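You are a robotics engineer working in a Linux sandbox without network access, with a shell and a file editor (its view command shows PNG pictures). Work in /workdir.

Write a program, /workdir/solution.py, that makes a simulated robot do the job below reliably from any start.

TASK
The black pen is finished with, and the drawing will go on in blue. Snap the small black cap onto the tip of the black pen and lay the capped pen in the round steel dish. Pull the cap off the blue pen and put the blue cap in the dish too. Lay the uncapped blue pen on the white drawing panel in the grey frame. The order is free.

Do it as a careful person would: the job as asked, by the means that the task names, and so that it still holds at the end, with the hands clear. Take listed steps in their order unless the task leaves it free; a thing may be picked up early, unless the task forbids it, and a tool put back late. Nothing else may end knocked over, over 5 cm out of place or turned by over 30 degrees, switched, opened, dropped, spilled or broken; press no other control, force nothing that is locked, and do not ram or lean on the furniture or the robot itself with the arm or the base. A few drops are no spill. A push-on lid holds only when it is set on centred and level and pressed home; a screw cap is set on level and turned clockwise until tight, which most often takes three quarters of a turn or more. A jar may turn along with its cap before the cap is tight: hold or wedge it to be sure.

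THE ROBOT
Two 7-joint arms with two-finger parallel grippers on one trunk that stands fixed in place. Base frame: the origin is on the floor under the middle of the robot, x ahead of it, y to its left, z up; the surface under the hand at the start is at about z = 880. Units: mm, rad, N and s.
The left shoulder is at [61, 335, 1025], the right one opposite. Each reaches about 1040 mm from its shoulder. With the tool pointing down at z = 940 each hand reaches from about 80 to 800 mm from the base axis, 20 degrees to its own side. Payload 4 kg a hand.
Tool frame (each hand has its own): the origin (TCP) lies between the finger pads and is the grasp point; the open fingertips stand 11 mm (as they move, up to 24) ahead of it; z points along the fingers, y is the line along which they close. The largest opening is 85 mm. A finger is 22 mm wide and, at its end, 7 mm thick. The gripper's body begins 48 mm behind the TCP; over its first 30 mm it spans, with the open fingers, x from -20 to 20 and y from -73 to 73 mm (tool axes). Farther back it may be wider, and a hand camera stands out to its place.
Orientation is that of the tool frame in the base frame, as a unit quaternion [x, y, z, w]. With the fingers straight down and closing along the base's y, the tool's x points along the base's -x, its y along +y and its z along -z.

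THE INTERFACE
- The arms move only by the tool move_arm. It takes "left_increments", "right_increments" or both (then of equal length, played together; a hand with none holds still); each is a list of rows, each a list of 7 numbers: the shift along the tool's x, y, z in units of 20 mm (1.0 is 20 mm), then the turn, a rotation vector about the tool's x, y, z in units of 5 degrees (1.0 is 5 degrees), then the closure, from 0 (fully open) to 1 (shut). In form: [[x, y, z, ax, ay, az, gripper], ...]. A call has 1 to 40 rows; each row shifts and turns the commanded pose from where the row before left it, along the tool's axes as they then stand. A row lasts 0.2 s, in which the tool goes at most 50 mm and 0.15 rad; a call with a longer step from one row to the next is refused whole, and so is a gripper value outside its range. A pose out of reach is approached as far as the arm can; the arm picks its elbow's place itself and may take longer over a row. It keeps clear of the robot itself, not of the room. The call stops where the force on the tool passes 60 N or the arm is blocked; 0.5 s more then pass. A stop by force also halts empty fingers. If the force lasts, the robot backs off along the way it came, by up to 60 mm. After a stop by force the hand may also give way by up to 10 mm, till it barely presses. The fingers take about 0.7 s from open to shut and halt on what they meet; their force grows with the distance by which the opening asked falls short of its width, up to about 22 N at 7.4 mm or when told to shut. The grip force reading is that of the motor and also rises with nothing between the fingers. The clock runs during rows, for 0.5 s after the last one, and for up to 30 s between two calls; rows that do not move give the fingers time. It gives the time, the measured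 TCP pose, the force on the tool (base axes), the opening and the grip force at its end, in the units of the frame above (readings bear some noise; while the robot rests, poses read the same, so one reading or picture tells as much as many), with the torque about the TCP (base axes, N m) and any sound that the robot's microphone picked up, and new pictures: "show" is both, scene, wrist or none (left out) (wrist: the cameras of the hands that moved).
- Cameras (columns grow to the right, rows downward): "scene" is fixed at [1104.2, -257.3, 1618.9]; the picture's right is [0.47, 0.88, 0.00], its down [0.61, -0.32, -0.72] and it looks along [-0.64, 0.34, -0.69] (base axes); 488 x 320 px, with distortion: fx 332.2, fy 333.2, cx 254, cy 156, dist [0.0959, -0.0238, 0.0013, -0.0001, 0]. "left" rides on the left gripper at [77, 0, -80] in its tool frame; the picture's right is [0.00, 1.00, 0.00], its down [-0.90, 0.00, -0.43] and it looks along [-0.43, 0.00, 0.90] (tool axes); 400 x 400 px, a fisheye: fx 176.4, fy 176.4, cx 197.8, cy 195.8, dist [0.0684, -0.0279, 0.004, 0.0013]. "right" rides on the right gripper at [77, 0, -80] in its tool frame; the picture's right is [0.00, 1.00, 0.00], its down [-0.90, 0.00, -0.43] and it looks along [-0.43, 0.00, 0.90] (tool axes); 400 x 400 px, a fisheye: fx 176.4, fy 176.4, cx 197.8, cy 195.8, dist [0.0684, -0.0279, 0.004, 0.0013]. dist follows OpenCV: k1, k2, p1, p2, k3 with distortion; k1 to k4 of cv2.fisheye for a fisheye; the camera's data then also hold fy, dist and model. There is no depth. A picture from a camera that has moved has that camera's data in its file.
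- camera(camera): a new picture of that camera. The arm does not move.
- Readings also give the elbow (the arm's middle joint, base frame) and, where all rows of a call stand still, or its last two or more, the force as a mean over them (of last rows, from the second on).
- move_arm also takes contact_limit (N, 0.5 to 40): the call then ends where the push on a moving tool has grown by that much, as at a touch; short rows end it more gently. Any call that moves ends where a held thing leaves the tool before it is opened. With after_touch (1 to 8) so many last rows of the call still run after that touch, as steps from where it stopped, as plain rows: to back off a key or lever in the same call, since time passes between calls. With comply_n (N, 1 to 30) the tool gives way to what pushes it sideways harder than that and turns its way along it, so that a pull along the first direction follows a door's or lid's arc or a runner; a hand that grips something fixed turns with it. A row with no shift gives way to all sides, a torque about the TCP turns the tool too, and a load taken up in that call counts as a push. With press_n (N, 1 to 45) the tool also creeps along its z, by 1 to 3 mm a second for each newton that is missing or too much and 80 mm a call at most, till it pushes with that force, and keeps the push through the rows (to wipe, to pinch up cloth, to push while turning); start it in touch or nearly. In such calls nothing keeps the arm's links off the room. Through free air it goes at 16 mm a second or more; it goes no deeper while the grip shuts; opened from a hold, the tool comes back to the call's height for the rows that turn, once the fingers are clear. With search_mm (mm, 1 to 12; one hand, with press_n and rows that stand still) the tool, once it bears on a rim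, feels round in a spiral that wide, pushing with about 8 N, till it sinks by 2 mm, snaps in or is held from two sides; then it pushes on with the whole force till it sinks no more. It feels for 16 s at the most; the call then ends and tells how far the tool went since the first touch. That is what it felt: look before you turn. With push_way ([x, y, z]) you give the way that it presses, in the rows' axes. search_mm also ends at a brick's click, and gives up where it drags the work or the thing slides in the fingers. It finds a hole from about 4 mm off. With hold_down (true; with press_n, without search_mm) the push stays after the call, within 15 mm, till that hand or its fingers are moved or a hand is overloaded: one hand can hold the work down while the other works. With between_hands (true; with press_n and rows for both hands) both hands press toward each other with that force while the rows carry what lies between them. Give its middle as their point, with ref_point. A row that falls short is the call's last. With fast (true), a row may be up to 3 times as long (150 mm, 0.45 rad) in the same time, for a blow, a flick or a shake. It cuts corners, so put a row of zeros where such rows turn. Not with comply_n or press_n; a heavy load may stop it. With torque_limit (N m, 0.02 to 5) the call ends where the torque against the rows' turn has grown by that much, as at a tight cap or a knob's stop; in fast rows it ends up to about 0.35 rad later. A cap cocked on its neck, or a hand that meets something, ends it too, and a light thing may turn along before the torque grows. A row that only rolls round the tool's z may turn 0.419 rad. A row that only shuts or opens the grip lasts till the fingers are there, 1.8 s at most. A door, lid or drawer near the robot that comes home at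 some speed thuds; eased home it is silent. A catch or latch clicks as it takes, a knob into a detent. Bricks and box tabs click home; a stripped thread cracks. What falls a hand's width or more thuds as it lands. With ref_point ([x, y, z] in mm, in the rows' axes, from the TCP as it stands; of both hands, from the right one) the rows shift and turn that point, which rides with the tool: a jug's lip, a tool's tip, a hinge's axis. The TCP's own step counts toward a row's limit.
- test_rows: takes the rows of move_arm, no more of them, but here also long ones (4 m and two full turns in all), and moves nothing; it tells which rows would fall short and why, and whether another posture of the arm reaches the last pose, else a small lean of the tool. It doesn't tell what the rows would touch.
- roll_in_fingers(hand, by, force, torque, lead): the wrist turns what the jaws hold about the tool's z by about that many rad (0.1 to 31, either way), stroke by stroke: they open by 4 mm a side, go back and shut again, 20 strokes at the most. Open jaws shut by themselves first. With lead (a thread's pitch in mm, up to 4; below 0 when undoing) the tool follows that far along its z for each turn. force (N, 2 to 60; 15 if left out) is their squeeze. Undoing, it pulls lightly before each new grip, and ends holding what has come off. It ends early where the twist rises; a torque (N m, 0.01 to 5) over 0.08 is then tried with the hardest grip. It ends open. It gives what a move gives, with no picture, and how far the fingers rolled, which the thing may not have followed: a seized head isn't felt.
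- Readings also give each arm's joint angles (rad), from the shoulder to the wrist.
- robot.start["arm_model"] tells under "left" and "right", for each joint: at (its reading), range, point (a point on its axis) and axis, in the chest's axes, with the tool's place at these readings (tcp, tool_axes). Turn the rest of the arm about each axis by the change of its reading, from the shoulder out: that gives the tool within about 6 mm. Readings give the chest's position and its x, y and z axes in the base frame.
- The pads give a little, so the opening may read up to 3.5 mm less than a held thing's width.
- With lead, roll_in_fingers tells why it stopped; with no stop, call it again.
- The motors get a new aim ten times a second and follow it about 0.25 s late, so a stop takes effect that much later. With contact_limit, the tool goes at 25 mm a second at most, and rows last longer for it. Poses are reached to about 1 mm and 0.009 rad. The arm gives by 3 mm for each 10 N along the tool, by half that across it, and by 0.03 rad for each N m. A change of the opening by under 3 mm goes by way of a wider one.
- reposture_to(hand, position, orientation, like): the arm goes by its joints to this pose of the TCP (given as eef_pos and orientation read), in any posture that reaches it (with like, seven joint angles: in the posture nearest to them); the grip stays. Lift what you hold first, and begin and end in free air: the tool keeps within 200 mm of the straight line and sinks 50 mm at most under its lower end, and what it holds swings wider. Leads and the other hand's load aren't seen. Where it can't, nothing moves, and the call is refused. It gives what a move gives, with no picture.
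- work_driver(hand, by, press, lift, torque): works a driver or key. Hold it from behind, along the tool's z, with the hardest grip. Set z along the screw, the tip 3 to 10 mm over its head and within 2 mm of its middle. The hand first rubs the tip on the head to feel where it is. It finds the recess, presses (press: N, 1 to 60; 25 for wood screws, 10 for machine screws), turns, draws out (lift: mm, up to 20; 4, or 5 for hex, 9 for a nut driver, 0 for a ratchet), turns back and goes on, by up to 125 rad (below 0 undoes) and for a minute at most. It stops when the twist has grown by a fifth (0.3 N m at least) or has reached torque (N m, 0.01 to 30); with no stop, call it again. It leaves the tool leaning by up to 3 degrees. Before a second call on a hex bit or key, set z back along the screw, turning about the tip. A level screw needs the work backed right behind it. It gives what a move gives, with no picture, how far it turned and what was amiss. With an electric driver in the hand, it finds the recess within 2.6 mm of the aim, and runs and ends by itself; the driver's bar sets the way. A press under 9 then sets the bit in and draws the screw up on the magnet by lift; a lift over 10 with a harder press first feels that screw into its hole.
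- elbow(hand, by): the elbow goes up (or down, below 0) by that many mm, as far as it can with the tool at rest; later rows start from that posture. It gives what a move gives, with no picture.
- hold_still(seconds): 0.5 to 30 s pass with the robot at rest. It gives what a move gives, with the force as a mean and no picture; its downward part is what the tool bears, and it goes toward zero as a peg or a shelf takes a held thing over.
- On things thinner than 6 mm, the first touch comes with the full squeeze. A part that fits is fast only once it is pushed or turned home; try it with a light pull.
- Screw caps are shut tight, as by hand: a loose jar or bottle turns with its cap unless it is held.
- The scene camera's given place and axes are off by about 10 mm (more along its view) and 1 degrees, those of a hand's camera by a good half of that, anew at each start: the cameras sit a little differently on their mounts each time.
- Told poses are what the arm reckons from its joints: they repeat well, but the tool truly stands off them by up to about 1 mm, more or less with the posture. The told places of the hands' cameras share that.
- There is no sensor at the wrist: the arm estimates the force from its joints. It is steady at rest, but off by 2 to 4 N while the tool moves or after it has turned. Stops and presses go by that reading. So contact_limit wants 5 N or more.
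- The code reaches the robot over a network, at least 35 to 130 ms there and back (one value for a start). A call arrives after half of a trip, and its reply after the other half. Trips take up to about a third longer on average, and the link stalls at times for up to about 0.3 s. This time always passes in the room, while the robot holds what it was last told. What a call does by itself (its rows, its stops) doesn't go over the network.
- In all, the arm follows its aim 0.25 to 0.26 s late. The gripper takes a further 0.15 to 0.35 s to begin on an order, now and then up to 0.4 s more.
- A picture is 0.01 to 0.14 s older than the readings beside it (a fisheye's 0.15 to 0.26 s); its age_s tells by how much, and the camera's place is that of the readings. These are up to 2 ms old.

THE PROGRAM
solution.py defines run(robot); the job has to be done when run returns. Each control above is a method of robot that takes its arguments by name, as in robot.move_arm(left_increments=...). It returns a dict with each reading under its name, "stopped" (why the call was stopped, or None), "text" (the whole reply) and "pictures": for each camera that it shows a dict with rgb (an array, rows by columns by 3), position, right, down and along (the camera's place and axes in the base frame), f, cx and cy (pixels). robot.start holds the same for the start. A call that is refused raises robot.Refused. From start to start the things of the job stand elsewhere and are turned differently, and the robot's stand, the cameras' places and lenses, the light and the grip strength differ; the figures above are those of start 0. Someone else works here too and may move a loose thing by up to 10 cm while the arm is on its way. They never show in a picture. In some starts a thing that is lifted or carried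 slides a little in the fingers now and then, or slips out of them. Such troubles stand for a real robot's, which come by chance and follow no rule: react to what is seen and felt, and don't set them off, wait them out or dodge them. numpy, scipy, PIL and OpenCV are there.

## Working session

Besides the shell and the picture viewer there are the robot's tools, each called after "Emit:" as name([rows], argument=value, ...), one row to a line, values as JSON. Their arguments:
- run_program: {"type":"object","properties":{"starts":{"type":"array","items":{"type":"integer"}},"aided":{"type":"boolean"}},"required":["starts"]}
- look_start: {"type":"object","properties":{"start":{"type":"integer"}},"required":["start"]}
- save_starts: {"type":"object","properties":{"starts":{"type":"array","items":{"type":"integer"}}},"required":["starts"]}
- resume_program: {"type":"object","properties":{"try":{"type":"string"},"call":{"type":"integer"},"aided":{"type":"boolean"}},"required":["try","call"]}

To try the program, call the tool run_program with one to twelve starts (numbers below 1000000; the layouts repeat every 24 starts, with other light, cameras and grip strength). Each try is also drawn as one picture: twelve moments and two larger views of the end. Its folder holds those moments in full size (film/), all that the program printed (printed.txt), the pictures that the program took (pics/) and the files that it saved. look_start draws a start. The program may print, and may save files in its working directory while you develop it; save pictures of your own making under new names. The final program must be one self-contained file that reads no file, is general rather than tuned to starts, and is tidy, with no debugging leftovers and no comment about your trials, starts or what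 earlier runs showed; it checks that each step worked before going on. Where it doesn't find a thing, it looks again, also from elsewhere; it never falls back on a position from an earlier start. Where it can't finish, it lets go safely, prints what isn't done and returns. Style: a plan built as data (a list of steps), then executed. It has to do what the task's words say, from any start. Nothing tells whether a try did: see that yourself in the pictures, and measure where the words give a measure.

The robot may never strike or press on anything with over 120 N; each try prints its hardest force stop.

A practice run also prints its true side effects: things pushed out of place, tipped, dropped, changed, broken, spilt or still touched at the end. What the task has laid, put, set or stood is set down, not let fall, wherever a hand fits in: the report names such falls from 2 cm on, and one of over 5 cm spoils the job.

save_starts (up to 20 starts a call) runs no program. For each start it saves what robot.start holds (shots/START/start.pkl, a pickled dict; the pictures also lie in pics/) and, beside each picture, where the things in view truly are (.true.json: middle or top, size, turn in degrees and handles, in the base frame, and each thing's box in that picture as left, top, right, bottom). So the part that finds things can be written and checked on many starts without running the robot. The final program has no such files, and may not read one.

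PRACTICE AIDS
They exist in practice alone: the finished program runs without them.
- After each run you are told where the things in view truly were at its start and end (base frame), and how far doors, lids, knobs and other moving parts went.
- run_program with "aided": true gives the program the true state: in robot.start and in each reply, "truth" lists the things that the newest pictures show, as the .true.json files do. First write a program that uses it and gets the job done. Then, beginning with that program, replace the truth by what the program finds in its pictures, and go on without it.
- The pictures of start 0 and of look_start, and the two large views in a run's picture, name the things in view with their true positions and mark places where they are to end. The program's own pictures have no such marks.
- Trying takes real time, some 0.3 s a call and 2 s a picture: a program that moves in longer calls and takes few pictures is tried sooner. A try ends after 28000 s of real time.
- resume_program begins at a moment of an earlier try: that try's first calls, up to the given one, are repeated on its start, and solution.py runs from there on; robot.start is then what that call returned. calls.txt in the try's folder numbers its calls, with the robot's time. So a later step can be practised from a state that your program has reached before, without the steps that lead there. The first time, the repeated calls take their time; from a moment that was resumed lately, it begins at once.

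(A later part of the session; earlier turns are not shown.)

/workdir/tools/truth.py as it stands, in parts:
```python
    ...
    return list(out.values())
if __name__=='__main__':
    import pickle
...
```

View /workdir/view/a.png

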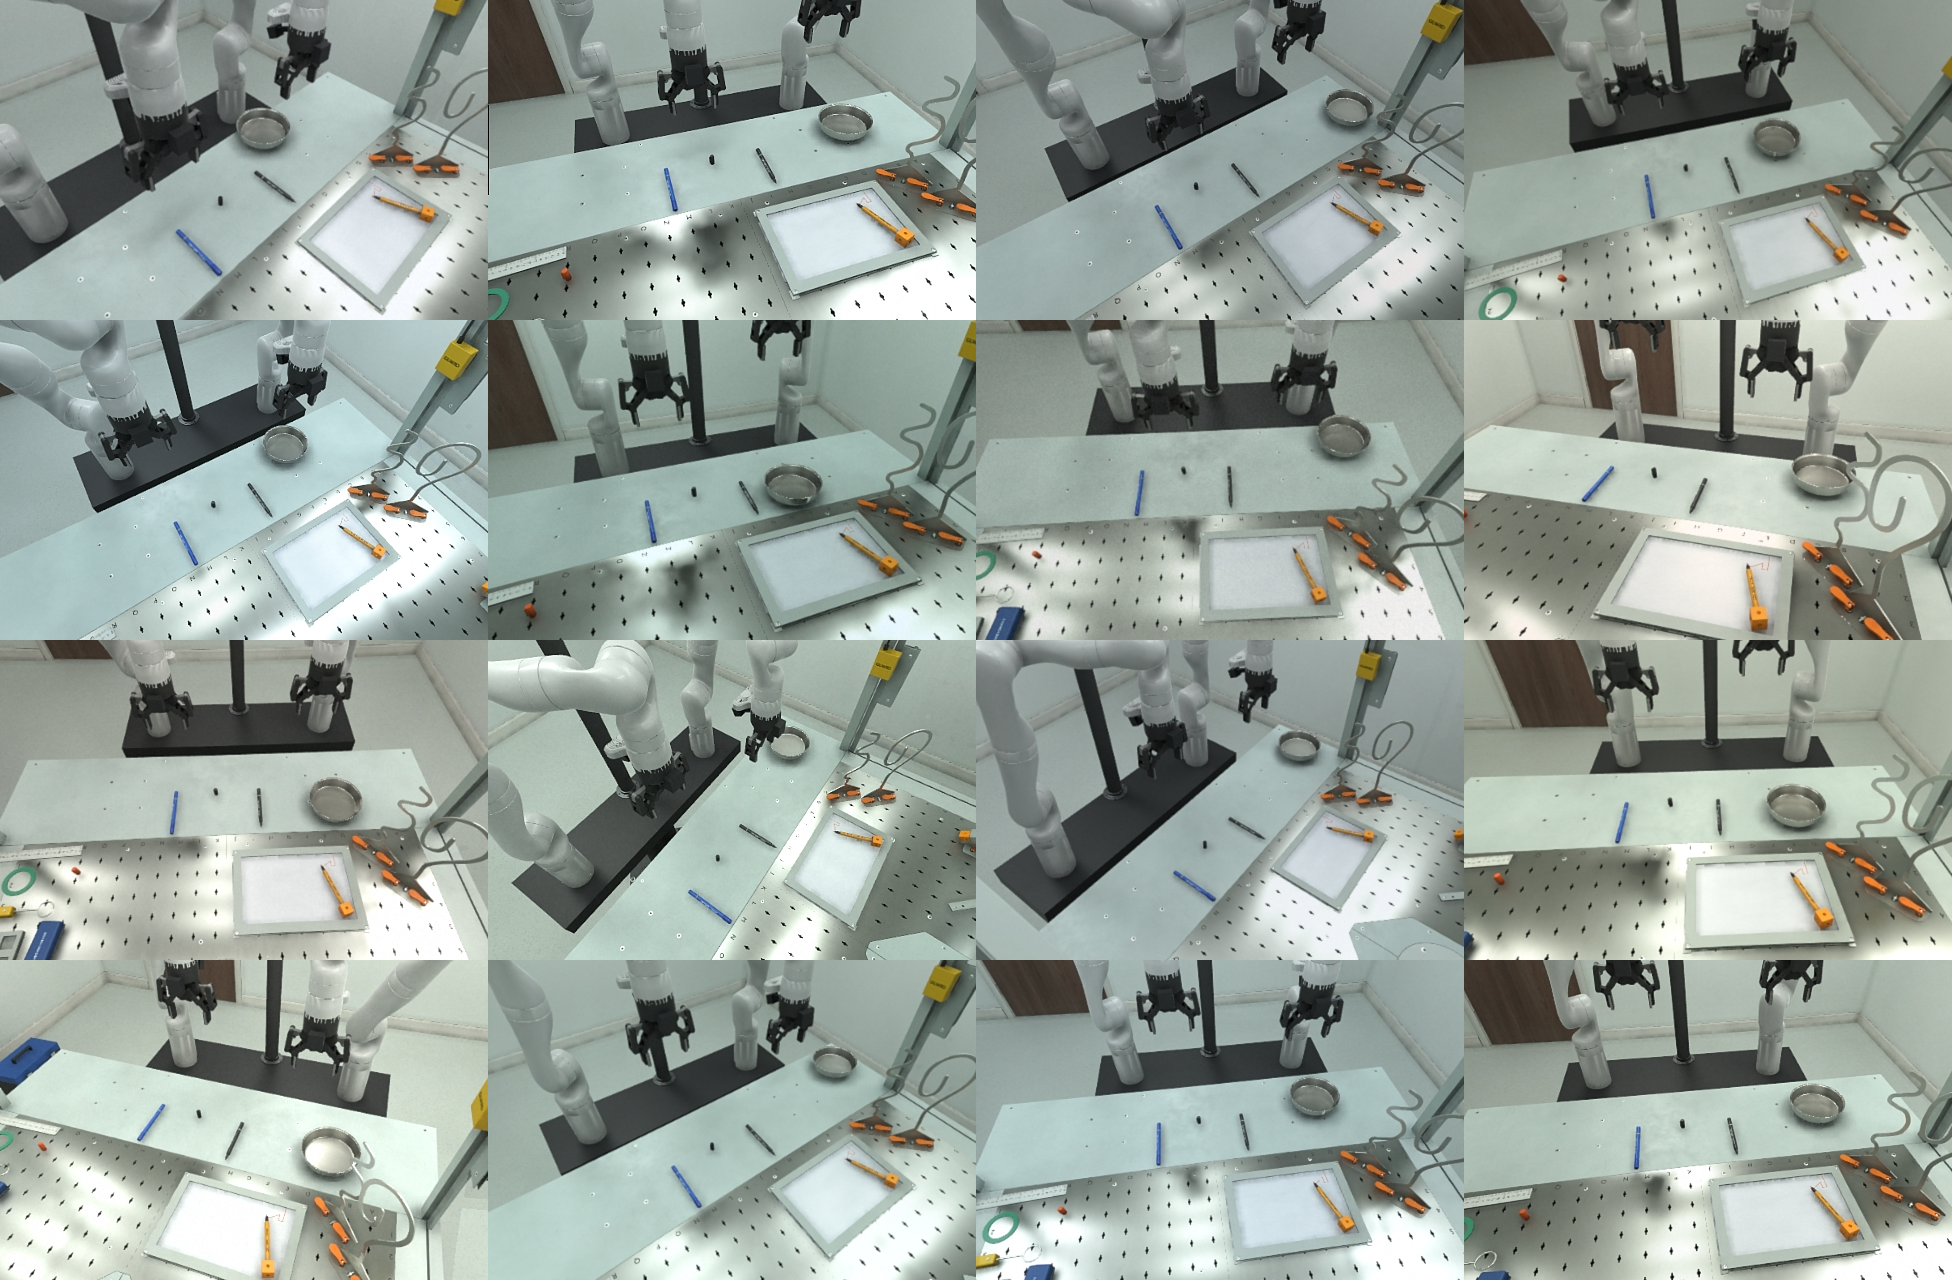

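View /workdir/view/b.png

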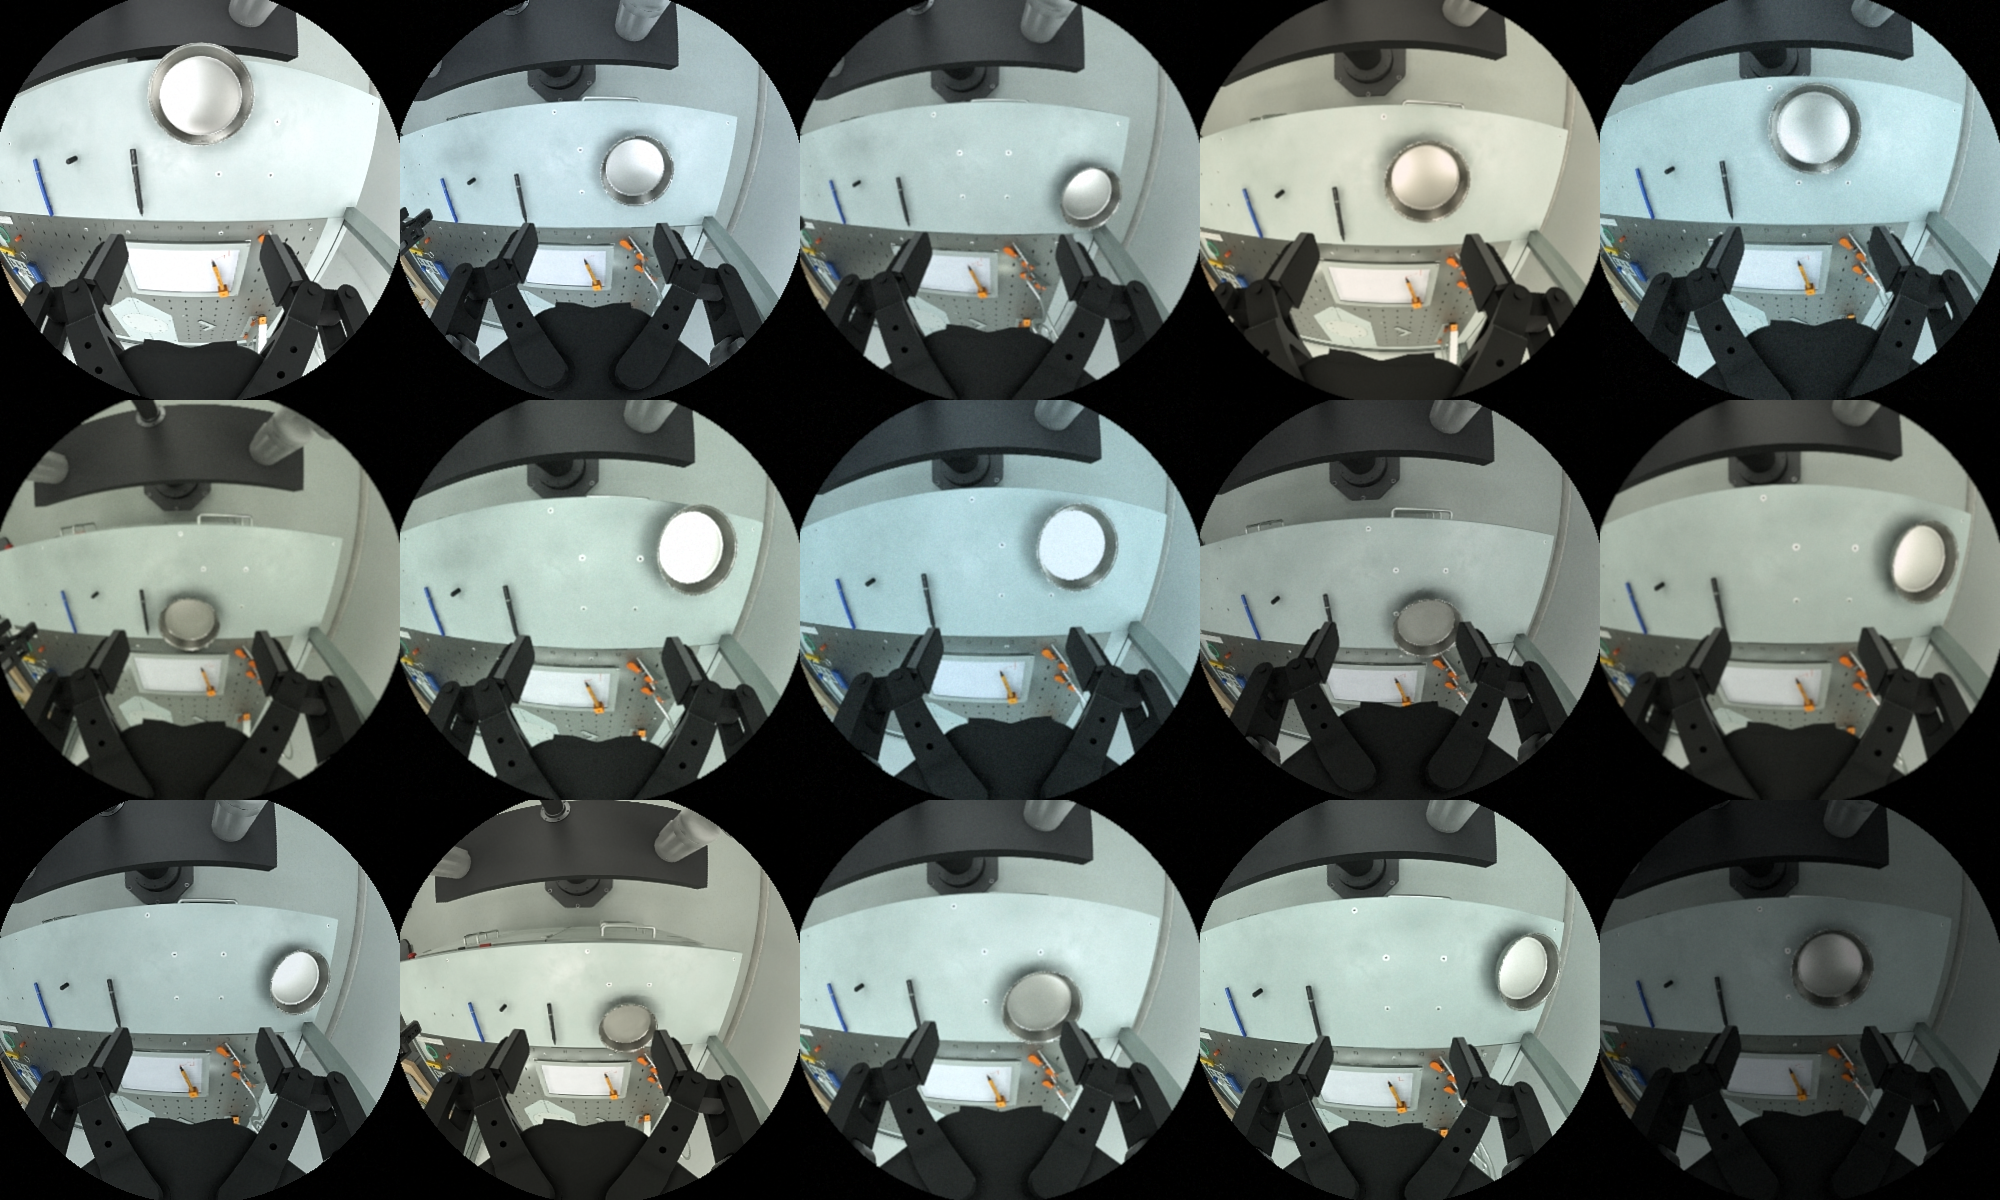

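```bash
cd /workdir && python3 -c "
import pickle,numpy as np
from scipy.spatial.transform import Rotation as R
np.set_printoptions(precision=2,suppress=True,linewidth=200)
for s in range(40):
    d=pickle.load(open(f'shots/{s}/start.pkl','rb'))
    o=[]
    for h in ['left','right']:
        p=d['pictures'][h]; M=R.from_quat(d[h+'_orientation']).as_matrix()
        o+=[M.T@(p['position']-d[h+'_eef_pos']),M.T@p['along'],p['f']]
    print(s,*o,p['rgb'].shape,p['model'],d['pictures']['scene']['f'],d['pictures']['scene']['rgb'].shape)
"
mkdir -p src; cat > src/lib0.py <<'E'
import pickle
import numpy as np
import cv2
from scipy.spatial.transform import Rotation as Rot, Slerp
np.set_printoptions(precision=2, suppress=True, linewidth=200)
X, Y, Z = np.eye(3)

def unit(v):
    v = np.asarray(v, float)
    return v / np.linalg.norm(v)

def axes(z, x):
    z = unit(z); x = unit(np.asarray(x, float) - z * (z @ x))
    return np.column_stack([x, np.cross(z, x), z])

def turn(axis, deg):
    return Rot.from_rotvec(unit(axis) * np.radians(deg)).as_matrix()

DOWN = axes(-Z, -X)

class Bot:
    def __init__(s, robot):
        s.r = robot; s.last = robot.start
        s.g = {h: (0.0 if robot.start[h + '_gripper_width'] > 80 else 1.0 if robot.start[h + '_gripper_width'] < 15 else 1 - robot.start[h + '_gripper_width'] / 85) for h in ('left', 'right')}
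        s.n = 0; s.log = []
    def pose(s, h):
        return np.array(s.last[h + '_eef_pos'], float), Rot.from_quat(s.last[h + '_orientation']).as_matrix()
    def rows(s, h, p, M, n, g):
        p0, M0 = s.pose(h)
        rv = Rot.from_matrix(M0.T @ M).as_rotvec() / n
        out = []; C = M0
        for i in range(n):
            out.append([*(C.T @ (p - p0) / n / 20), *(np.degrees(rv) / 5), g])
            C = C @ Rot.from_rotvec(rv).as_matrix()
        return [[float(v) for v in r] for r in out]
    def go(s, step=40, rest=0, say=True, **kw):
        t = {h: kw.pop(h) for h in ('left', 'right') if h in kw}
        n = 1
        for h, (p, M, *g) in t.items():
            p0, M0 = s.pose(h)
            n = max(n, int(np.ceil(np.linalg.norm(p - p0) / step)), int(np.ceil(Rot.from_matrix(M0.T @ M).magnitude() / 0.13)))
            if g: s.g[h] = g[0]
        for h, (p, M, *g) in t.items():
            kw[h + '_increments'] = s.rows(h, np.array(p, float), M, n, s.g[h]) + [[0] * 6 + [s.g[h]]] * rest
        s.last = s.r.move_arm(**kw)
        if say:
            for h in t: s.say(h, t[h])
        return s.last
    def say(s, h, t=None):
        l = s.last; p, M = s.pose(h)
        e = '' if t is None else 'err %s %.2fdeg' % (p - t[0], np.degrees(Rot.from_matrix(M.T @ t[1]).magnitude()))
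        print('t%.1f' % l['time'], h, p, e, 'F', l[h + '_force'], 'M', l[h + '_moment'], 'w', l[h + '_gripper_width'], l[h + '_grasp_force'], l['stopped'] or '', {k: v for k, v in l.items() if 'sound' in k or 'heard' in k} or '')
    def grip(s, h, g):
        s.g[h] = g
        s.last = s.r.move_arm(**{h + '_increments': [[0] * 6 + [g]]})
        s.say(h)
    def pic(s, c, tag=''):
        r = s.r.camera(camera=c)
        s.log.append(dict(tag=tag, cam=c, pic=r['pictures'][c], truth=r.get('truth'), read={k: v for k, v in s.last.items() if k not in ('pictures', 'truth', 'arm_model')}))
        pickle.dump(s.log, open('log.pkl', 'wb'))
        return r
E
cat > src/e1.py <<'E'
def run(robot):
    b = Bot(robot)
    print(robot.start.get('truth'))
    r = b.go(right=([560, -31, 930], DOWN), left=([500, 400, 1050], DOWN))
    print(r['text'], r.keys())
    r = b.pic('right'); print(r['text'], r.keys(), r.get('truth'))
    b.pic('left')
    b.go(right=([510, -31, 930], DOWN))
    b.pic('right')
    b.go(right=([640, -150, 925], DOWN), left=([620, 99, 925], DOWN))
    b.pic('right'); b.pic('left')
    b.go(right=([540, -150, 925], DOWN), left=([540, 99, 925], DOWN))
    b.pic('right'); b.pic('left')
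    b.go(left=([480, 300, 1050], DOWN))
    b.go(left=([500, 511, 970], DOWN))
    b.pic('left')
E
cat src/lib0.py src/e1.py > solution.py
```

```text
0 [ 76.14   0.25 -81.85] [-0.43  0.    0.9 ] 176.4 [ 76.7   -1.15 -80.3 ] [-0.43  0.    0.9 ] 176.4 (400, 400, 3) fisheye 332.2 (320, 488, 3)
1 [ 76.44   0.15 -81.65] [-0.43  0.    0.9 ] 176.4 [ 76.76  -0.94 -80.25] [-0.43  0.    0.9 ] 176.4 (400, 400, 3) fisheye 372.7 (320, 488, 3)
2 [ 76.64   0.9  -81.65] [-0.43 -0.    0.9 ] 176.4 [ 76.14  -0.5  -80.25] [-0.43 -0.    0.9 ] 176.4 (400, 400, 3) fisheye 364.6 (320, 488, 3)
3 [ 77.8   -0.26 -81.1 ] [-0.43  0.    0.9 ] 176.4 [ 76.8   0.8 -80.4] [-0.43  0.    0.9 ] 176.4 (400, 400, 3) fisheye 332.2 (320, 488, 3)
4 [ 76.6   0.8 -81.5] [-0.43 -0.    0.9 ] 176.4 [ 76.14  -0.7  -80.25] [-0.43  0.    0.9 ] 176.4 (400, 400, 3) fisheye 306.0 (320, 488, 3)
5 [ 76.9  -1.  -81.6] [-0.43  0.    0.9 ] 176.4 [ 78.04  -0.16 -80.26] [-0.43  0.    0.9 ] 176.4 (400, 400, 3) fisheye 304.3 (320, 488, 3)
6 [ 76.4  -0.8 -81.5] [-0.43 -0.    0.9 ] 176.4 [ 77.54  -0.2  -80.26] [-0.43 -0.    0.9 ] 176.4 (400, 400, 3) fisheye 344.9 (320, 488, 3)
7 [ 76.68   0.75 -81.61] [-0.43 -0.    0.9 ] 176.4 [ 75.8  -0.2 -79.9] [-0.43 -0.    0.9 ] 176.4 (400, 400, 3) fisheye 343.7 (320, 488, 3)
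8 [ 77.64  -0.41 -81.55] [-0.43  0.    0.9 ] 176.4 [ 76.94   1.16 -80.45] [-0.43 -0.    0.9 ] 176.4 (400, 400, 3) fisheye 382.6 (320, 488, 3)
9 [ 76.7   0.6 -81. ] [-0.43 -0.    0.9 ] 176.4 [ 76.5   -0.76 -80.2 ] [-0.43  0.    0.9 ] 176.4 (400, 400, 3) fisheye 324.3 (320, 488, 3)
10 [ 76.9   -0.85 -81.6 ] [-0.43 -0.    0.9 ] 176.4 [ 77.8   0.3 -80. ] [-0.43 -0.    0.9 ] 176.4 (400, 400, 3) fisheye 313.4 (320, 488, 3)
11 [ 77.7   -0.14 -81.5 ] [-0.43 -0.    0.9 ] 176.4 [ 76.8   1.1 -80.1] [-0.43 -0.    0.9 ] 176.4 (400, 400, 3) fisheye 429.0 (320, 488, 3)
12 [ 76.7  -1.  -81.5] [-0.43 -0.    0.9 ] 176.4 [ 77.74   0.04 -80.26] [-0.43 -0.    0.9 ] 176.4 (400, 400, 3) fisheye 345.3 (320, 488, 3)
13 [ 76.74  -0.6  -81.15] [-0.43 -0.    0.9 ] 176.4 [ 77.4    0.36 -79.9 ] [-0.43 -0.    0.9 ] 176.4 (400, 400, 3) fisheye 360.0 (320, 488, 3)
14 [ 77.8    0.16 -81.2 ] [-0.43 -0.    0.9 ] 176.4 [ 77.2   0.8 -80.4] [-0.43 -0.    0.9 ] 176.4 (400, 400, 3) fisheye 327.6 (320, 488, 3)
15 [ 76.3  -0.6 -81.5] [-0.43 -0.    0.9 ] 176.4 [ 77.9  -0.7 -80.2] [-0.43 -0.    0.9 ] 176.4 (400, 400, 3) fisheye 317.5 (320, 488, 3)
16 [ 73.65  -0.55 -75.35] [-0.43 -0.    0.9 ] 176.4 [ 77.5   -0.35 -80.4 ] [-0.43  0.    0.9 ] 176.4 (400, 400, 3) fisheye 350.9 (320, 488, 3)
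17 [ 77.7    0.25 -81.  ] [-0.43 -0.    0.9 ] 176.4 [ 76.8    0.84 -80.6 ] [-0.43 -0.    0.9 ] 176.4 (400, 400, 3) fisheye 347.8 (320, 488, 3)
18 [ 77.42  -0.3  -80.49] [-0.43  0.    0.9 ] 176.4 [ 77.    0.6 -80. ] [-0.43  0.    0.9 ] 176.4 (400, 400, 3) fisheye 371.0 (320, 488, 3)
19 [ 78.1   -0.04 -81.5 ] [-0.43 -0.    0.9 ] 176.4 [ 77.06   0.96 -80.24] [-0.43 -0.    0.9 ] 176.4 (400, 400, 3) fisheye 347.7 (320, 488, 3)
20 [ 77.2  -0.8 -81.5] [-0.43  0.    0.9 ] 176.4 [ 77.6   0.7 -80.3] [-0.43  0.    0.9 ] 176.4 (400, 400, 3) fisheye 339.5 (320, 488, 3)
21 [ 75.9    0.05 -81.6 ] [-0.43  0.    0.9 ] 176.4 [ 76.74  -1.25 -80.16] [-0.43 -0.    0.9 ] 176.4 (400, 400, 3) fisheye 429.0 (320, 488, 3)
22 [ 76.26   0.75 -81.65] [-0.43 -0.    0.9 ] 176.4 [ 75.   -0.6 -77.5] [-0.43  0.    0.9 ] 176.4 (400, 400, 3) fisheye 354.6 (320, 488, 3)
23 [ 77.5   0.4 -81.3] [-0.43  0.    0.9 ] 176.4 [ 76.7   0.6 -80.2] [-0.43  0.    0.9 ] 176.4 (400, 400, 3) fisheye 343.6 (320, 488, 3)
24 [ 77.2    0.25 -81.1 ] [-0.43 -0.    0.9 ] 176.4 [ 76.5   0.7 -80. ] [-0.43 -0.    0.9 ] 176.4 (400, 400, 3) fisheye 336.4 (320, 488, 3)
25 [ 76.3  -0.4 -81.3] [-0.43  0.    0.9 ] 176.4 [ 77.54  -0.46 -80.35] [-0.43  0.    0.9 ] 176.4 (400, 400, 3) fisheye 290.7 (320, 488, 3)
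26 [ 76.2   1.  -80.6] [-0.43  0.    0.9 ] 176.4 [ 76.     0.15 -80.3 ] [-0.43 -0.    0.9 ] 176.4 (400, 400, 3) fisheye 349.8 (320, 488, 3)
27 [ 77.24  -0.39 -81.75] [-0.43  0.    0.9 ] 176.4 [ 77.6   0.5 -80.4] [-0.43 -0.    0.9 ] 176.4 (400, 400, 3) fisheye 409.3 (320, 488, 3)
28 [ 77.18   0.58 -81.51] [-0.43  0.    0.9 ] 176.4 [ 76.24  -0.05 -80.45] [-0.43  0.    0.9 ] 176.4 (400, 400, 3) fisheye 375.4 (320, 488, 3)
29 [ 77.34   0.24 -81.06] [-0.43 -0.    0.9 ] 176.4 [ 76.3   0.7 -80.2] [-0.43 -0.    0.9 ] 176.4 (400, 400, 3) fisheye 330.9 (320, 488, 3)
30 [ 77.34  -0.72 -81.75] [-0.43  0.    0.9 ] 176.4 [ 77.74   0.64 -80.56] [-0.43  0.    0.9 ] 176.4 (400, 400, 3) fisheye 365.7 (320, 488, 3)
31 [ 77.3  -0.8 -81.4] [-0.43 -0.    0.9 ] 176.4 [ 77.5   0.9 -80.5] [-0.43  0.    0.9 ] 176.4 (400, 400, 3) fisheye 384.3 (320, 488, 3)
32 [ 77.     0.95 -81.5 ] [-0.43  0.    0.9 ] 176.4 [ 75.74  -0.4  -80.35] [-0.43 -0.    0.9 ] 176.4 (400, 400, 3) fisheye 374.6 (320, 488, 3)
33 [ 77.5  -0.9 -81.1] [-0.43 -0.    0.9 ] 176.4 [ 77.6    0.54 -80.  ] [-0.43 -0.    0.9 ] 176.4 (400, 400, 3) fisheye 376.0 (320, 488, 3)
34 [ 77.24   0.7  -81.55] [-0.43  0.    0.9 ] 176.4 [ 76.2   0.3 -80.3] [-0.43  0.    0.9 ] 176.4 (400, 400, 3) fisheye 345.8 (320, 488, 3)
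35 [ 76.84   0.44 -81.05] [-0.43  0.    0.9 ] 176.4 [ 76.04  -0.09 -80.35] [-0.43  0.    0.9 ] 176.4 (400, 400, 3) fisheye 429.0 (320, 488, 3)
36 [ 76.    0.2 -81.6] [-0.43 -0.    0.9 ] 176.4 [ 76.7   -0.95 -80.3 ] [-0.43 -0.    0.9 ] 176.4 (400, 400, 3) fisheye 331.0 (320, 488, 3)
37 [ 77.14  -0.55 -81.15] [-0.43 -0.    0.9 ] 176.4 [ 77.46   0.4  -80.05] [-0.43 -0.    0.9 ] 176.4 (400, 400, 3) fisheye 341.2 (320, 488, 3)
38 [ 77.3  -0.7 -81.4] [-0.43  0.    0.9 ] 176.4 [ 77.6    0.54 -80.1 ] [-0.43  0.    0.9 ] 176.4 (400, 400, 3) fisheye 323.2 (320, 488, 3)
39 [ 76.1   -0.16 -81.2 ] [-0.43 -0.    0.9 ] 176.4 [ 76.6  -0.7 -80.2] [-0.43 -0.    0.9 ] 176.4 (400, 400, 3) fisheye 362.2 (320, 488, 3)
```

Emit:
run_program(starts=[0], aided=true)

```text
start 0: the program ran to its end; ended at 12 s after 14 calls; force stops 0; side effects: none; picture: runs/003_start0/film.png
truly, at the start (base frame, mm): pen middle [559.0, 99.0, 885.0], turned -90.0 degrees; steel parts dish middle [477.0, 511.0, 901.0], turned 174.0 degrees; pen middle [558.0, -150.0, 886.0], turned -90.0 degrees; white drawing panel top [798.0, 174.0, 885.0], turned -90.0 degrees; pen cap middle [500.0, -31.0, 893.0], turned -90.0 degrees; pen cap middle [621.0, -151.0, 885.0], turned -90.0 degrees; wavy front clamp lever middle [691.0, 365.0, 894.0], turned to -0.0 degrees (shut 0.0, open 90.0); wavy contour stand middle [719.0, 396.0, 1019.0], turned -135.0 degrees; pen cap middle [730.0, -373.0, 893.0], turned -70.0 degrees; wavy rear clamp lever middle [741.0, 415.0, 894.0], turned to -0.0 degrees (shut 0.0, open 90.0)
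truly, at the end (base frame, mm): pen middle [559.0, 99.0, 885.0], turned -90.0 degrees; steel parts dish middle [477.0, 511.0, 901.0], turned 174.0 degrees; pen middle [558.0, -150.0, 886.0], turned -90.0 degrees; white drawing panel top [798.0, 174.0, 885.0], turned -90.0 degrees; pen cap middle [621.0, -151.0, 885.0], turned -90.0 degrees; pen cap middle [500.0, -31.0, 893.0], turned -90.0 degrees; wavy contour stand middle [719.0, 396.0, 1019.0], turned -135.0 degrees; wavy front clamp lever middle [691.0, 365.0, 894.0], turned to -0.0 degrees (shut 0.0, open 90.0); wavy rear clamp lever middle [741.0, 415.0, 894.0], turned to -0.0 degrees (shut 0.0, open 90.0); spiral contour stand middle [819.0, 446.0, 1029.0], turned -135.0 degrees; spiral front clamp lever middle [791.0, 415.0, 894.0], turned to -0.0 degrees (shut 0.0, open 90.0); spiral rear clamp lever middle [841.0, 465.0, 894.0], turned to -0.0 degrees (shut 0.0, open 90.0); ruler middle [672.0, -478.0, 882.0], turned -88.0 degrees; circle stencil middle [742.0, -505.0, 881.0], turned -78.0 degrees; white drawing panel middle [798.0, 167.0, 884.0], turned -90.0 degrees; drawing frame middle [800.0, 175.0, 883.0], turned -90.0 degrees
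truly, parts that move: wavy front clamp lever turns from 0 (shut) to 90 (open) degrees: -0 at the start, -0 to -0 on the way, -0 at the end; wavy rear clamp lever turns from 0 (shut) to 90 (open) degrees: -0 at the start, -0 to -0 on the way, -0 at the end; spiral front clamp lever turns from 0 (shut) to 90 (open) degrees: -0 at the start, -0 to -0 on the way, -0 at the end; spiral rear clamp lever turns from 0 (shut) to 90 (open) degrees: -0 at the start, -0 to -0 on the way, -0 at the end
0, 39.0, 285.0], 'yaw': -135.0, 'tilt': 0, 'foot_top_z': [876.0, 1161.0]}, {'name': 'wavy front clamp lever', 'centre': [691.0, 365.0, 894.0], 'handles': [[677.0, 352.0, 895.0]], 'moves': 'turns', 'axis': [-0.71, 0.71, 0.0], 'pivot': [700.0, 375.0, 891.0], 'now': -0.0, 'shut_open': [0.0, 90.0]}, {'name': 'wavy rear clamp lever', 'centre': [741.0, 415.0, 894.0], 'handles': [[727.0, 402.0, 895.0]], 'moves': 'turns', 'axis': [-0.71, 0.71, 0.0], 'pivot': [750.0, 425.0, 891.0], 'now': -0.0, 'shut_open': [0.0, 90.0]}, {'name': 'white drawing panel', 'centre': [798.0, 167.0, 884.0], 'size': [303.0, 181.0, 2.0], 'yaw': -90.0, 'tilt': 0, 'foot_top_z': [883.0, 885.0]}, {'name': 'drawing frame', 'centre': [800.0, 175.0, 883.0], 'size': [312.0, 212.0, 14.0], 'yaw': -90.0, 'tilt': 0, 'foot_top_z': [876.0, 890.0]}, {'name': 'spiral contour stand', 'centre': [819.0, 446.0, 1029.0], 'size': [116.0, 39.0, 306.0], 'yaw': -135.0, 'tilt': 0, 'foot_top_z': [876.0, 1182.0]}, {'name': 'spiral front clamp lever', 'centre': [791.0, 415.0, 894.0], 'handles': [[777.0, 402.0, 895.0]], 'moves': 'turns', 'axis': [-0.71, 0.71, 0.0], 'pivot': [800.0, 425.0, 891.0], 'now': -0.0, 'shut_open': [0.0, 90.0]}, {'name': 'spiral rear clamp lever', 'centre': [841.0, 465.0, 894.0], 'handles': [[827.0, 452.0, 895.0]], 'moves':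 'turns', 'axis': [-0.71, 0.71, 0.0], 'pivot': [850.0, 475.0, 891.0], 'now': -0.0, 'shut_open': [0.0, 90.0]}, {'name': 'pen cap', 'centre': [730.0, -373.0, 893.0], 'size': [13.0, 12.0, 27.0], 'yaw': -70.0, 'tilt': 0, 'foot_top_z': [880.0, 907.0]}, {'name': 'pen', 'centre': [809.0, 267.0, 894.0], 'size': [25.0, 25.0, 137.0], 'yaw': 107.0, 'tilt': 94, 'foot_top_z': [877.0, 912.0]}]
t2.9 right [510.1 -32.6 930.3] err [ 0.1 -1.6  0.3] 0.26deg F [0.2, 1.3, -0.9] M [-0.23, 0.01, -0.06] w 85.2 0.0  
t6.1 left [621.5  99.8 925.9] err [1.5 0.8 0.9] 0.16deg F [-1.4, 0.3, -1.2] M [-0.34, -0.11, -0.03] w 85.2 0.0  
t6.1 right [ 640.  -148.1  924.3] err [ 0.   1.9 -0.7] 0.20deg F [-0.9, -0.2, 0.9] M [0.12, -0.08, -0.02] w 85.2 0.1  
t8.2 left [539.4  97.5 923.7] err [-0.6 -1.5 -1.3] 0.47deg F [0.1, 1.1, -1.1] M [-0.37, 0.06, 0.03] w 85.2 0.1  
t8.2 right [ 540.9 -150.1  925.3] err [ 0.9 -0.1  0.3] 0.20deg F [-1.4, 1.6, 0.8] M [-0.17, -0.11, -0.02] w 85.2 0.2  
t10.3 left [ 481.   300.5 1051.1] err [1.  0.5 1.1] 0.47deg F [-0.1, 1.5, -0.6] M [-0.44, -0.01, -0.12] w 85.2 0.0  
t12.3 left [499.8 512.  969.6] err [-0.2  1.  -0.4] 0.26deg F [-0.8, 0.9, -1.4] M [-0.3, -0.04, -0.12] w 85.2 0.0
```

```bash
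cd /workdir && ls runs/003_start0 runs/003_start0/* | head -60; cut -c1-400 runs/003_start0/printed.txt | head -50; cat > tools/sheet.py <<'E'
import sys,pickle,cv2,numpy as np
def sheet(ims,out,cols=3,scale=1.5,labels=None):
    ims=[cv2.resize(i,None,fx=scale,fy=scale,interpolation=cv2.INTER_CUBIC) for i in ims]
    h=max(i.shape[0] for i in ims);w=max(i.shape[1] for i in ims)
    rows=(len(ims)+cols-1)//cols
    a=np.zeros((h*rows,w*min(cols,len(ims)),3),np.uint8)
    for k,i in enumerate(ims):
        if i.ndim==2: i=np.dstack([i]*3)
        i=np.ascontiguousarray(i)
        if labels: cv2.putText(i,str(labels[k]),(3,14),0,0.5,(255,60,60),1)
        a[k//cols*h:k//cols*h+i.shape[0],k%cols*w:k%cols*w+i.shape[1]]=i
    cv2.imwrite(out,a[...,::-1])
if __name__=='__main__':
    L=pickle.load(open(sys.argv[1]+'/log.pkl','rb'))
    idx=eval(sys.argv[2]) if len(sys.argv)>2 and sys.argv[2]!='-' else range(len(L))
    cols=int(sys.argv[3]) if len(sys.argv)>3 else 3
    sc=float(sys.argv[4]) if len(sys.argv)>4 else 1.5
    c=eval(sys.argv[5]) if len(sys.argv)>5 else (0,0,1000,1000)
    sheet([L[i]['pic']['rgb'][c[1]:c[3],c[0]:c[2]] for i in idx],'/workdir/view/a.png',cols,sc,[f"{i} {L[i]['cam']} {L[i]['tag']}" for i in idx])
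E
python3 tools/sheet.py runs/003_start0 - 4 1.25
```

```text
runs/003_start0/calls.txt
runs/003_start0/film.png
runs/003_start0/log.pkl
runs/003_start0/printed.txt
runs/003_start0/solution.py

runs/003_start0:
calls.txt
film
film.png
log.pkl
pics
printed.txt
solution.py

runs/003_start0/film:
00_0s.png
01_0s.png
02_6s.png
03_6s.png
04_6s.png
05_6s.png
06_12s.png
07_12s.png
08_12s.png
09_12s.png
10_12s.png
11_12s.png

runs/003_start0/pics:
000_left.json
000_left.png
000_right.json
000_right.png
000_scene.json
000_scene.png
002_right.json
002_right.png
003_left.json
003_left.png
005_right.json
005_right.png
008_right.json
008_right.png
009_left.json
009_left.png
011_right.json
011_right.png
012_left.json
012_left.png
016_left.json
016_left.png
[{'name': 'pen', 'centre': [559.0, 99.0, 885.0], 'size': [11.0, 11.0, 137.0], 'yaw': -90.0, 'tilt': 90, 'foot_top_z': [877.0, 893.0]}, {'name': 'steel parts dish', 'centre': [477.0, 511.0, 901.0], 'size': [150.0, 146.0, 42.0], 'yaw': 174.0, 'tilt': 0, 'foot_top_z': [880.0, 922.0]}, {'name': 'pen', 'centre': [558.0, -150.0, 886.0], 'size': [11.0, 11.0, 137.0], 'yaw': -90.0, 'tilt': 90, 'foot_top_z'
t1.8 left [ 499.5  400.7 1050.6] err [-0.5  0.7  0.6] 0.16deg F [1.8, 0.1, 0.7] M [-0.2, 0.29, 0.04] w 85.2 0.1  
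t1.8 right [559.5 -30.1 929.8] err [-0.5  0.9 -0.2] 0.16deg F [-0.8, 0.1, -0.2] M [-0.01, -0.04, 0.0] w 85.2 0.2  
time: 1.8
left_eef_pos: [499.5, 400.7, 1050.6]
left_orientation: [0.001, 1.0, -0.001, 0.0]
left_force: [1.8, 0.1, 0.7]
left_moment: [-0.2, 0.29, 0.04]
left_gripper_width: 85.2
left_grasp_force: 0.1
left_joint angles: [-0.625, 0.417, -0.703, 1.421, 0.267, 1.401, 3.063]
left_elbow: [191.0, 433.0, 1411.1]
right_eef_pos: [559.5, -30.1, 929.8]
right_orientation: [0.0, 1.0, -0.001, -0.001]
right_force: [-0.8, 0.1, -0.2]
right_moment: [-0.01, -0.04, 0.0]
right_gripper_width: 85.2
right_grasp_force: 0.2
right_joint angles: [0.309, 0.798, -0.496, 1.124, 0.361, 1.304, 2.372]
right_elbow: [347.1, -245.0, 1321.1]
left joints allow a turn about the tool's z of: [0.698, -6.283]
right joints allow a turn about the tool's z of: [6.109, -0.873]
chest position: [-0.1, 0.2, 1024.8]
chest axes: [[1.0, 0.0001, 0.0001], [-0.0001, 1.0, 0.0], [-0.0001, 0.0, 1.0]] dict_keys(['stopped', 'text', 'time', 'left_eef_pos', 'left_orientation', 'left_force', 'left_moment', 'left_gripper_width', 'left_grasp_force', 'left_joint angles', 'left_elbow', 'right_eef_pos', 'right_orientation', 'right_force', 'right_moment', 'right_gripper_width', 'right_grasp_force', 'right_joint angles', 'right_
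taken dict_keys(['stopped', 'text', 'taken', 'truth', 'pictures']) [{'name': 'pen', 'centre': [559.0, 99.0, 885.0], 'size': [11.0, 11.0, 137.0], 'yaw': -90.0, 'tilt': 90, 'foot_top_z': [877.0, 893.0]}, {'name': 'steel parts dish', 'centre': [477.0, 511.0, 901.0], 'size': [150.0, 146.0, 42.0], 'yaw': 174.0, 'tilt': 0, 'foot_top_z': [880.0, 922.0]}, {'name': 'pen', 'centre': [558.0, -150.0, 886.0], 
t2.9 right [510.1 -32.6 930.3] err [ 0.1 -1.6  0.3] 0.26deg F [0.2, 1.3, -0.9] M [-0.23, 0.01, -0.06] w 85.2 0.0  
t6.1 left [621.5  99.8 925.9] err [1.5 0.8 0.9] 0.16deg F [-1.4, 0.3, -1.2] M [-0.34, -0.11, -0.03] w 85.2 0.0  
t6.1 right [ 640.  -148.1  924.3] err [ 0.   1.9 -0.7] 0.20deg F [-0.9, -0.2, 0.9] M [0.12, -0.08, -0.02] w 85.2 0.1  
t8.2 left [539.4  97.5 923.7] err [-0.6 -1.5 -1.3] 0.47deg F [0.1, 1.1, -1.1] M [-0.37, 0.06, 0.03] w 85.2 0.1  
t8.2 right [ 540.9 -150.1  925.3] err [ 0.9 -0.1  0.3] 0.20deg F [-1.4, 1.6, 0.8] M [-0.17, -0.11, -0.02] w 85.2 0.2  
t10.3 left [ 481.   300.5 1051.1] err [1.  0.5 1.1] 0.47deg F [-0.1, 1.5, -0.6] M [-0.44, -0.01, -0.12] w 85.2 0.0  
t12.3 left [499.8 512.  969.6] err [-0.2  1.  -0.4] 0.26deg F [-0.8, 0.9, -1.4] M [-0.3, -0.04, -0.12] w 85.2 0.0  
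```

View /workdir/view/a.png

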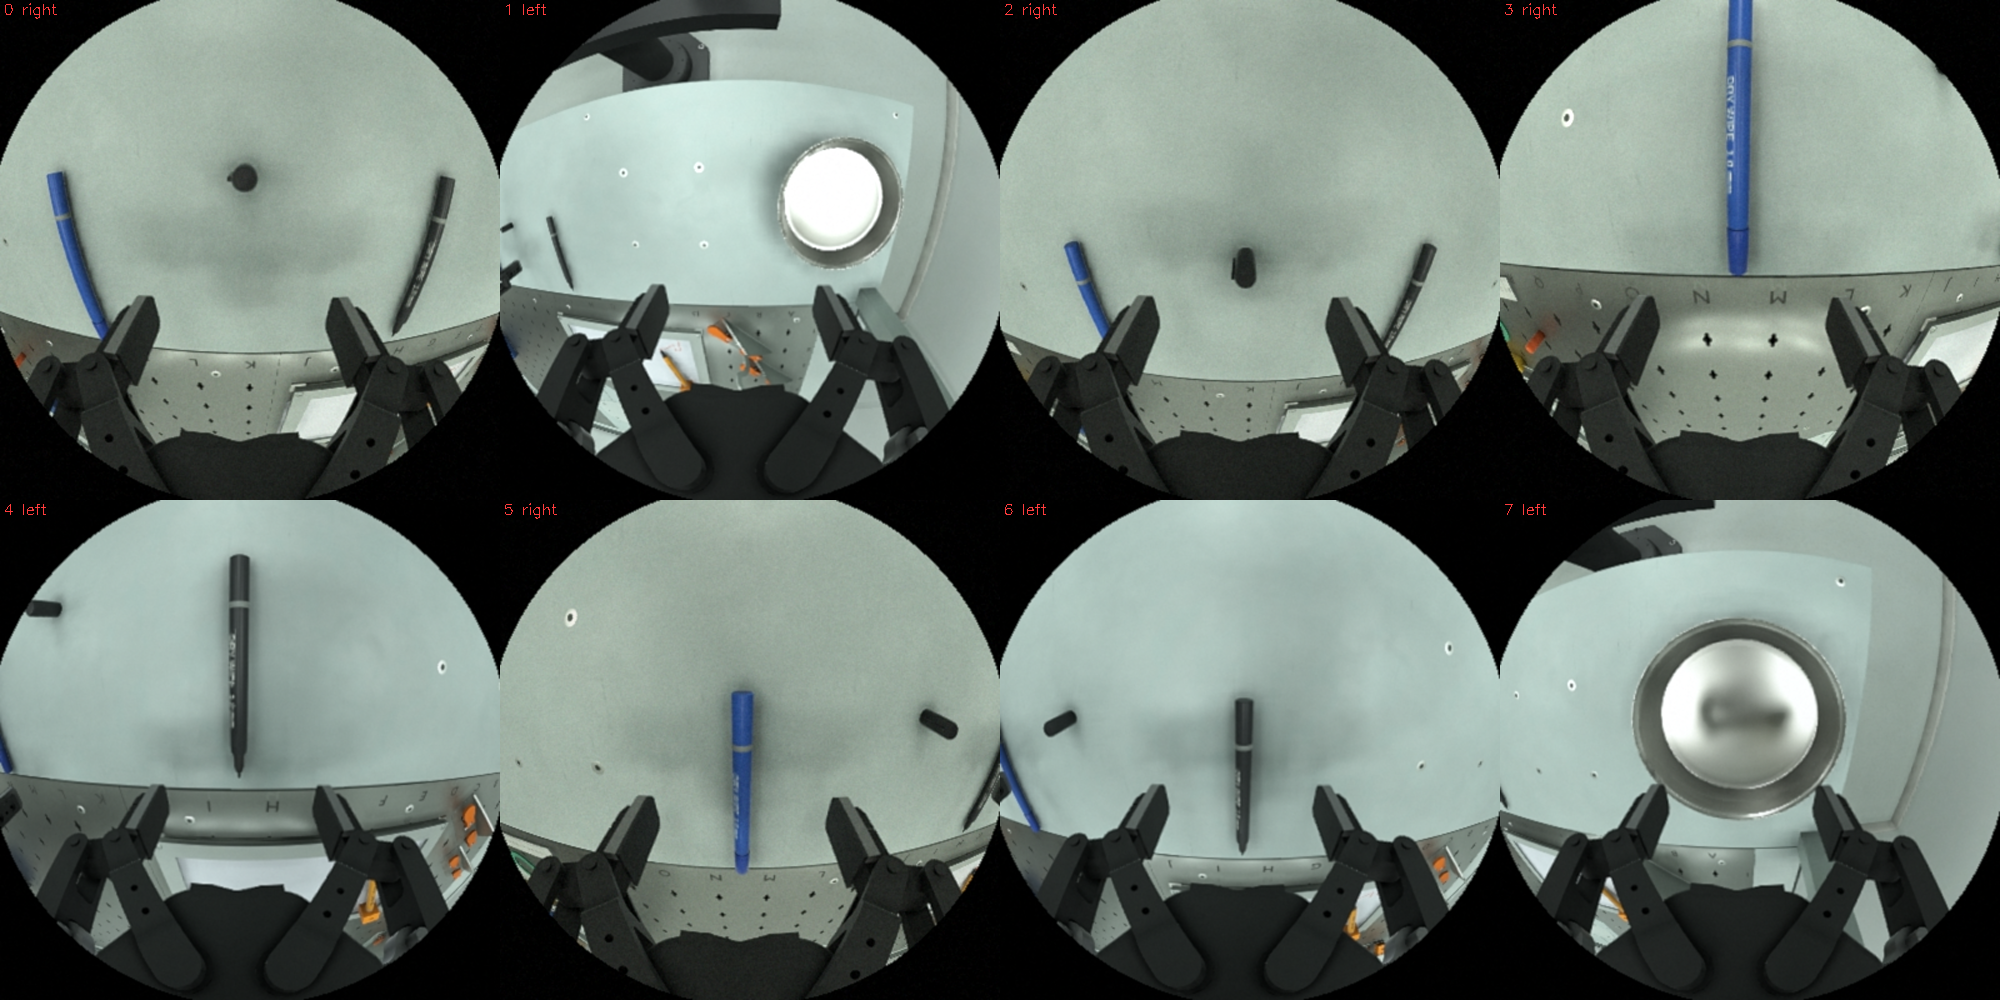

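```bash
cd /workdir && cat > tools/cam.py <<'E'
import numpy as np,cv2
def project(p,P):
    R=np.array([p['right'],p['down'],p['along']]);q=(np.asarray(P,float)-p['position'])@R.T
    k=p['dist']
    if p['model']=='fisheye':
        r=np.hypot(q[...,0],q[...,1])+1e-9;t=np.arctan2(r,q[...,2]);t2=t*t
        s=t*(1+t2*(k[0]+t2*(k[1]+t2*(k[2]+t2*k[3]))))/r
        x,y=q[...,0]*s,q[...,1]*s
    else:
        a,b=q[...,0]/q[...,2],q[...,1]/q[...,2];r2=a*a+b*b;s=1+r2*(k[0]+r2*(k[1]+r2*k[4]))
        x=a*s+2*k[2]*a*b+k[3]*(r2+2*a*a);y=b*s+k[2]*(r2+2*b*b)+2*k[3]*a*b
    return np.stack([p['f']*x+p['cx'],p['fy']*y+p['cy']],-1)
def plane(p,o,u,v,nu,nv,res):
    a=(np.arange(nu)-(nu-1)/2)*res;b=(np.arange(nv)-(nv-1)/2)*res
    P=np.array(o,float)+a[None,:,None]*np.array(u,float)+b[:,None,None]*np.array(v,float)
    uv=project(p,P).astype(np.float32)
    return cv2.remap(p['rgb'],uv[...,0],uv[...,1],cv2.INTER_CUBIC)
E
python3 - <<'E'
import sys;sys.path.insert(0,'tools')
from cam import *;import pickle
L=pickle.load(open('runs/003_start0/log.pkl','rb'))
g=lambda i:(255*(i/255.)**0.6).astype(np.uint8)
a=plane(L[4]['pic'],[559,99,885.5],[1,0,0],[0,-1,0],1360,200,.125)
b=plane(L[3]['pic'],[559,-150,885.5],[1,0,0],[0,-1,0],1360,200,.125)
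c=plane(L[2]['pic'],[500,-31,893],[0,-1,0],[0,0,-1],340,400,.125)
d=plane(L[0]['pic'],[500,-31,907],[0,-1,0],[-1,0,0],340,400,.125)
e=plane(L[4]['pic'],[500,-31,893],[1,0,0],[0,0,-1],340,400,.125)
f=plane(L[7]['pic'],[477,511,922],[1,0,0],[0,-1,0],340,400,.5)
cv2.imwrite('view/a.png',g(np.vstack([a,b,np.hstack([c,d,e,f])]))[...,::-1])
E
cat > src/e1.py <<'E'
def run(robot):
    b = Bot(robot)
    for row in [[0,0,0],[0,0,0],[1,0,0],[0,0,0],[1,0,0],[1,0,0],[-1,0,0],[-1,0,0],[-1,0,0],[0,.5,0],[0,.5,0],[0,.5,0],[0,-1.5,0],[0,0,40],[0,0,0],[0,0,-40],[0,0,0],[40,0,0],[0,0,0],[-40,0,0],[0,0,0],[0,40,0],[0,0,0],[0,-40,0],[0,0,0]]:
        b.last = robot.move_arm(right_increments=[[row[0]/20,row[1]/20,row[2]/20,0,0,0,0]])
        print(row, end=' '); b.say('right')
    print(robot.test_rows(right_increments=[[-10,0,0,0,0,0,0],[-15,0,0,0,0,0,0]]))
    print(robot.test_rows(right_increments=[[0,0,0,0,0,18,0],[0,0,0,0,0,18,0]]))
    print(robot.test_rows(right_increments=[[0,0,0,0,0,-18,0],[0,0,0,0,0,-18,0]]))
    for g in [.2,.4,.6,.7,.8,.9,1]: b.grip('right',g)
E
cat src/lib0.py src/e1.py > solution.py
```

```text
(no output)
```

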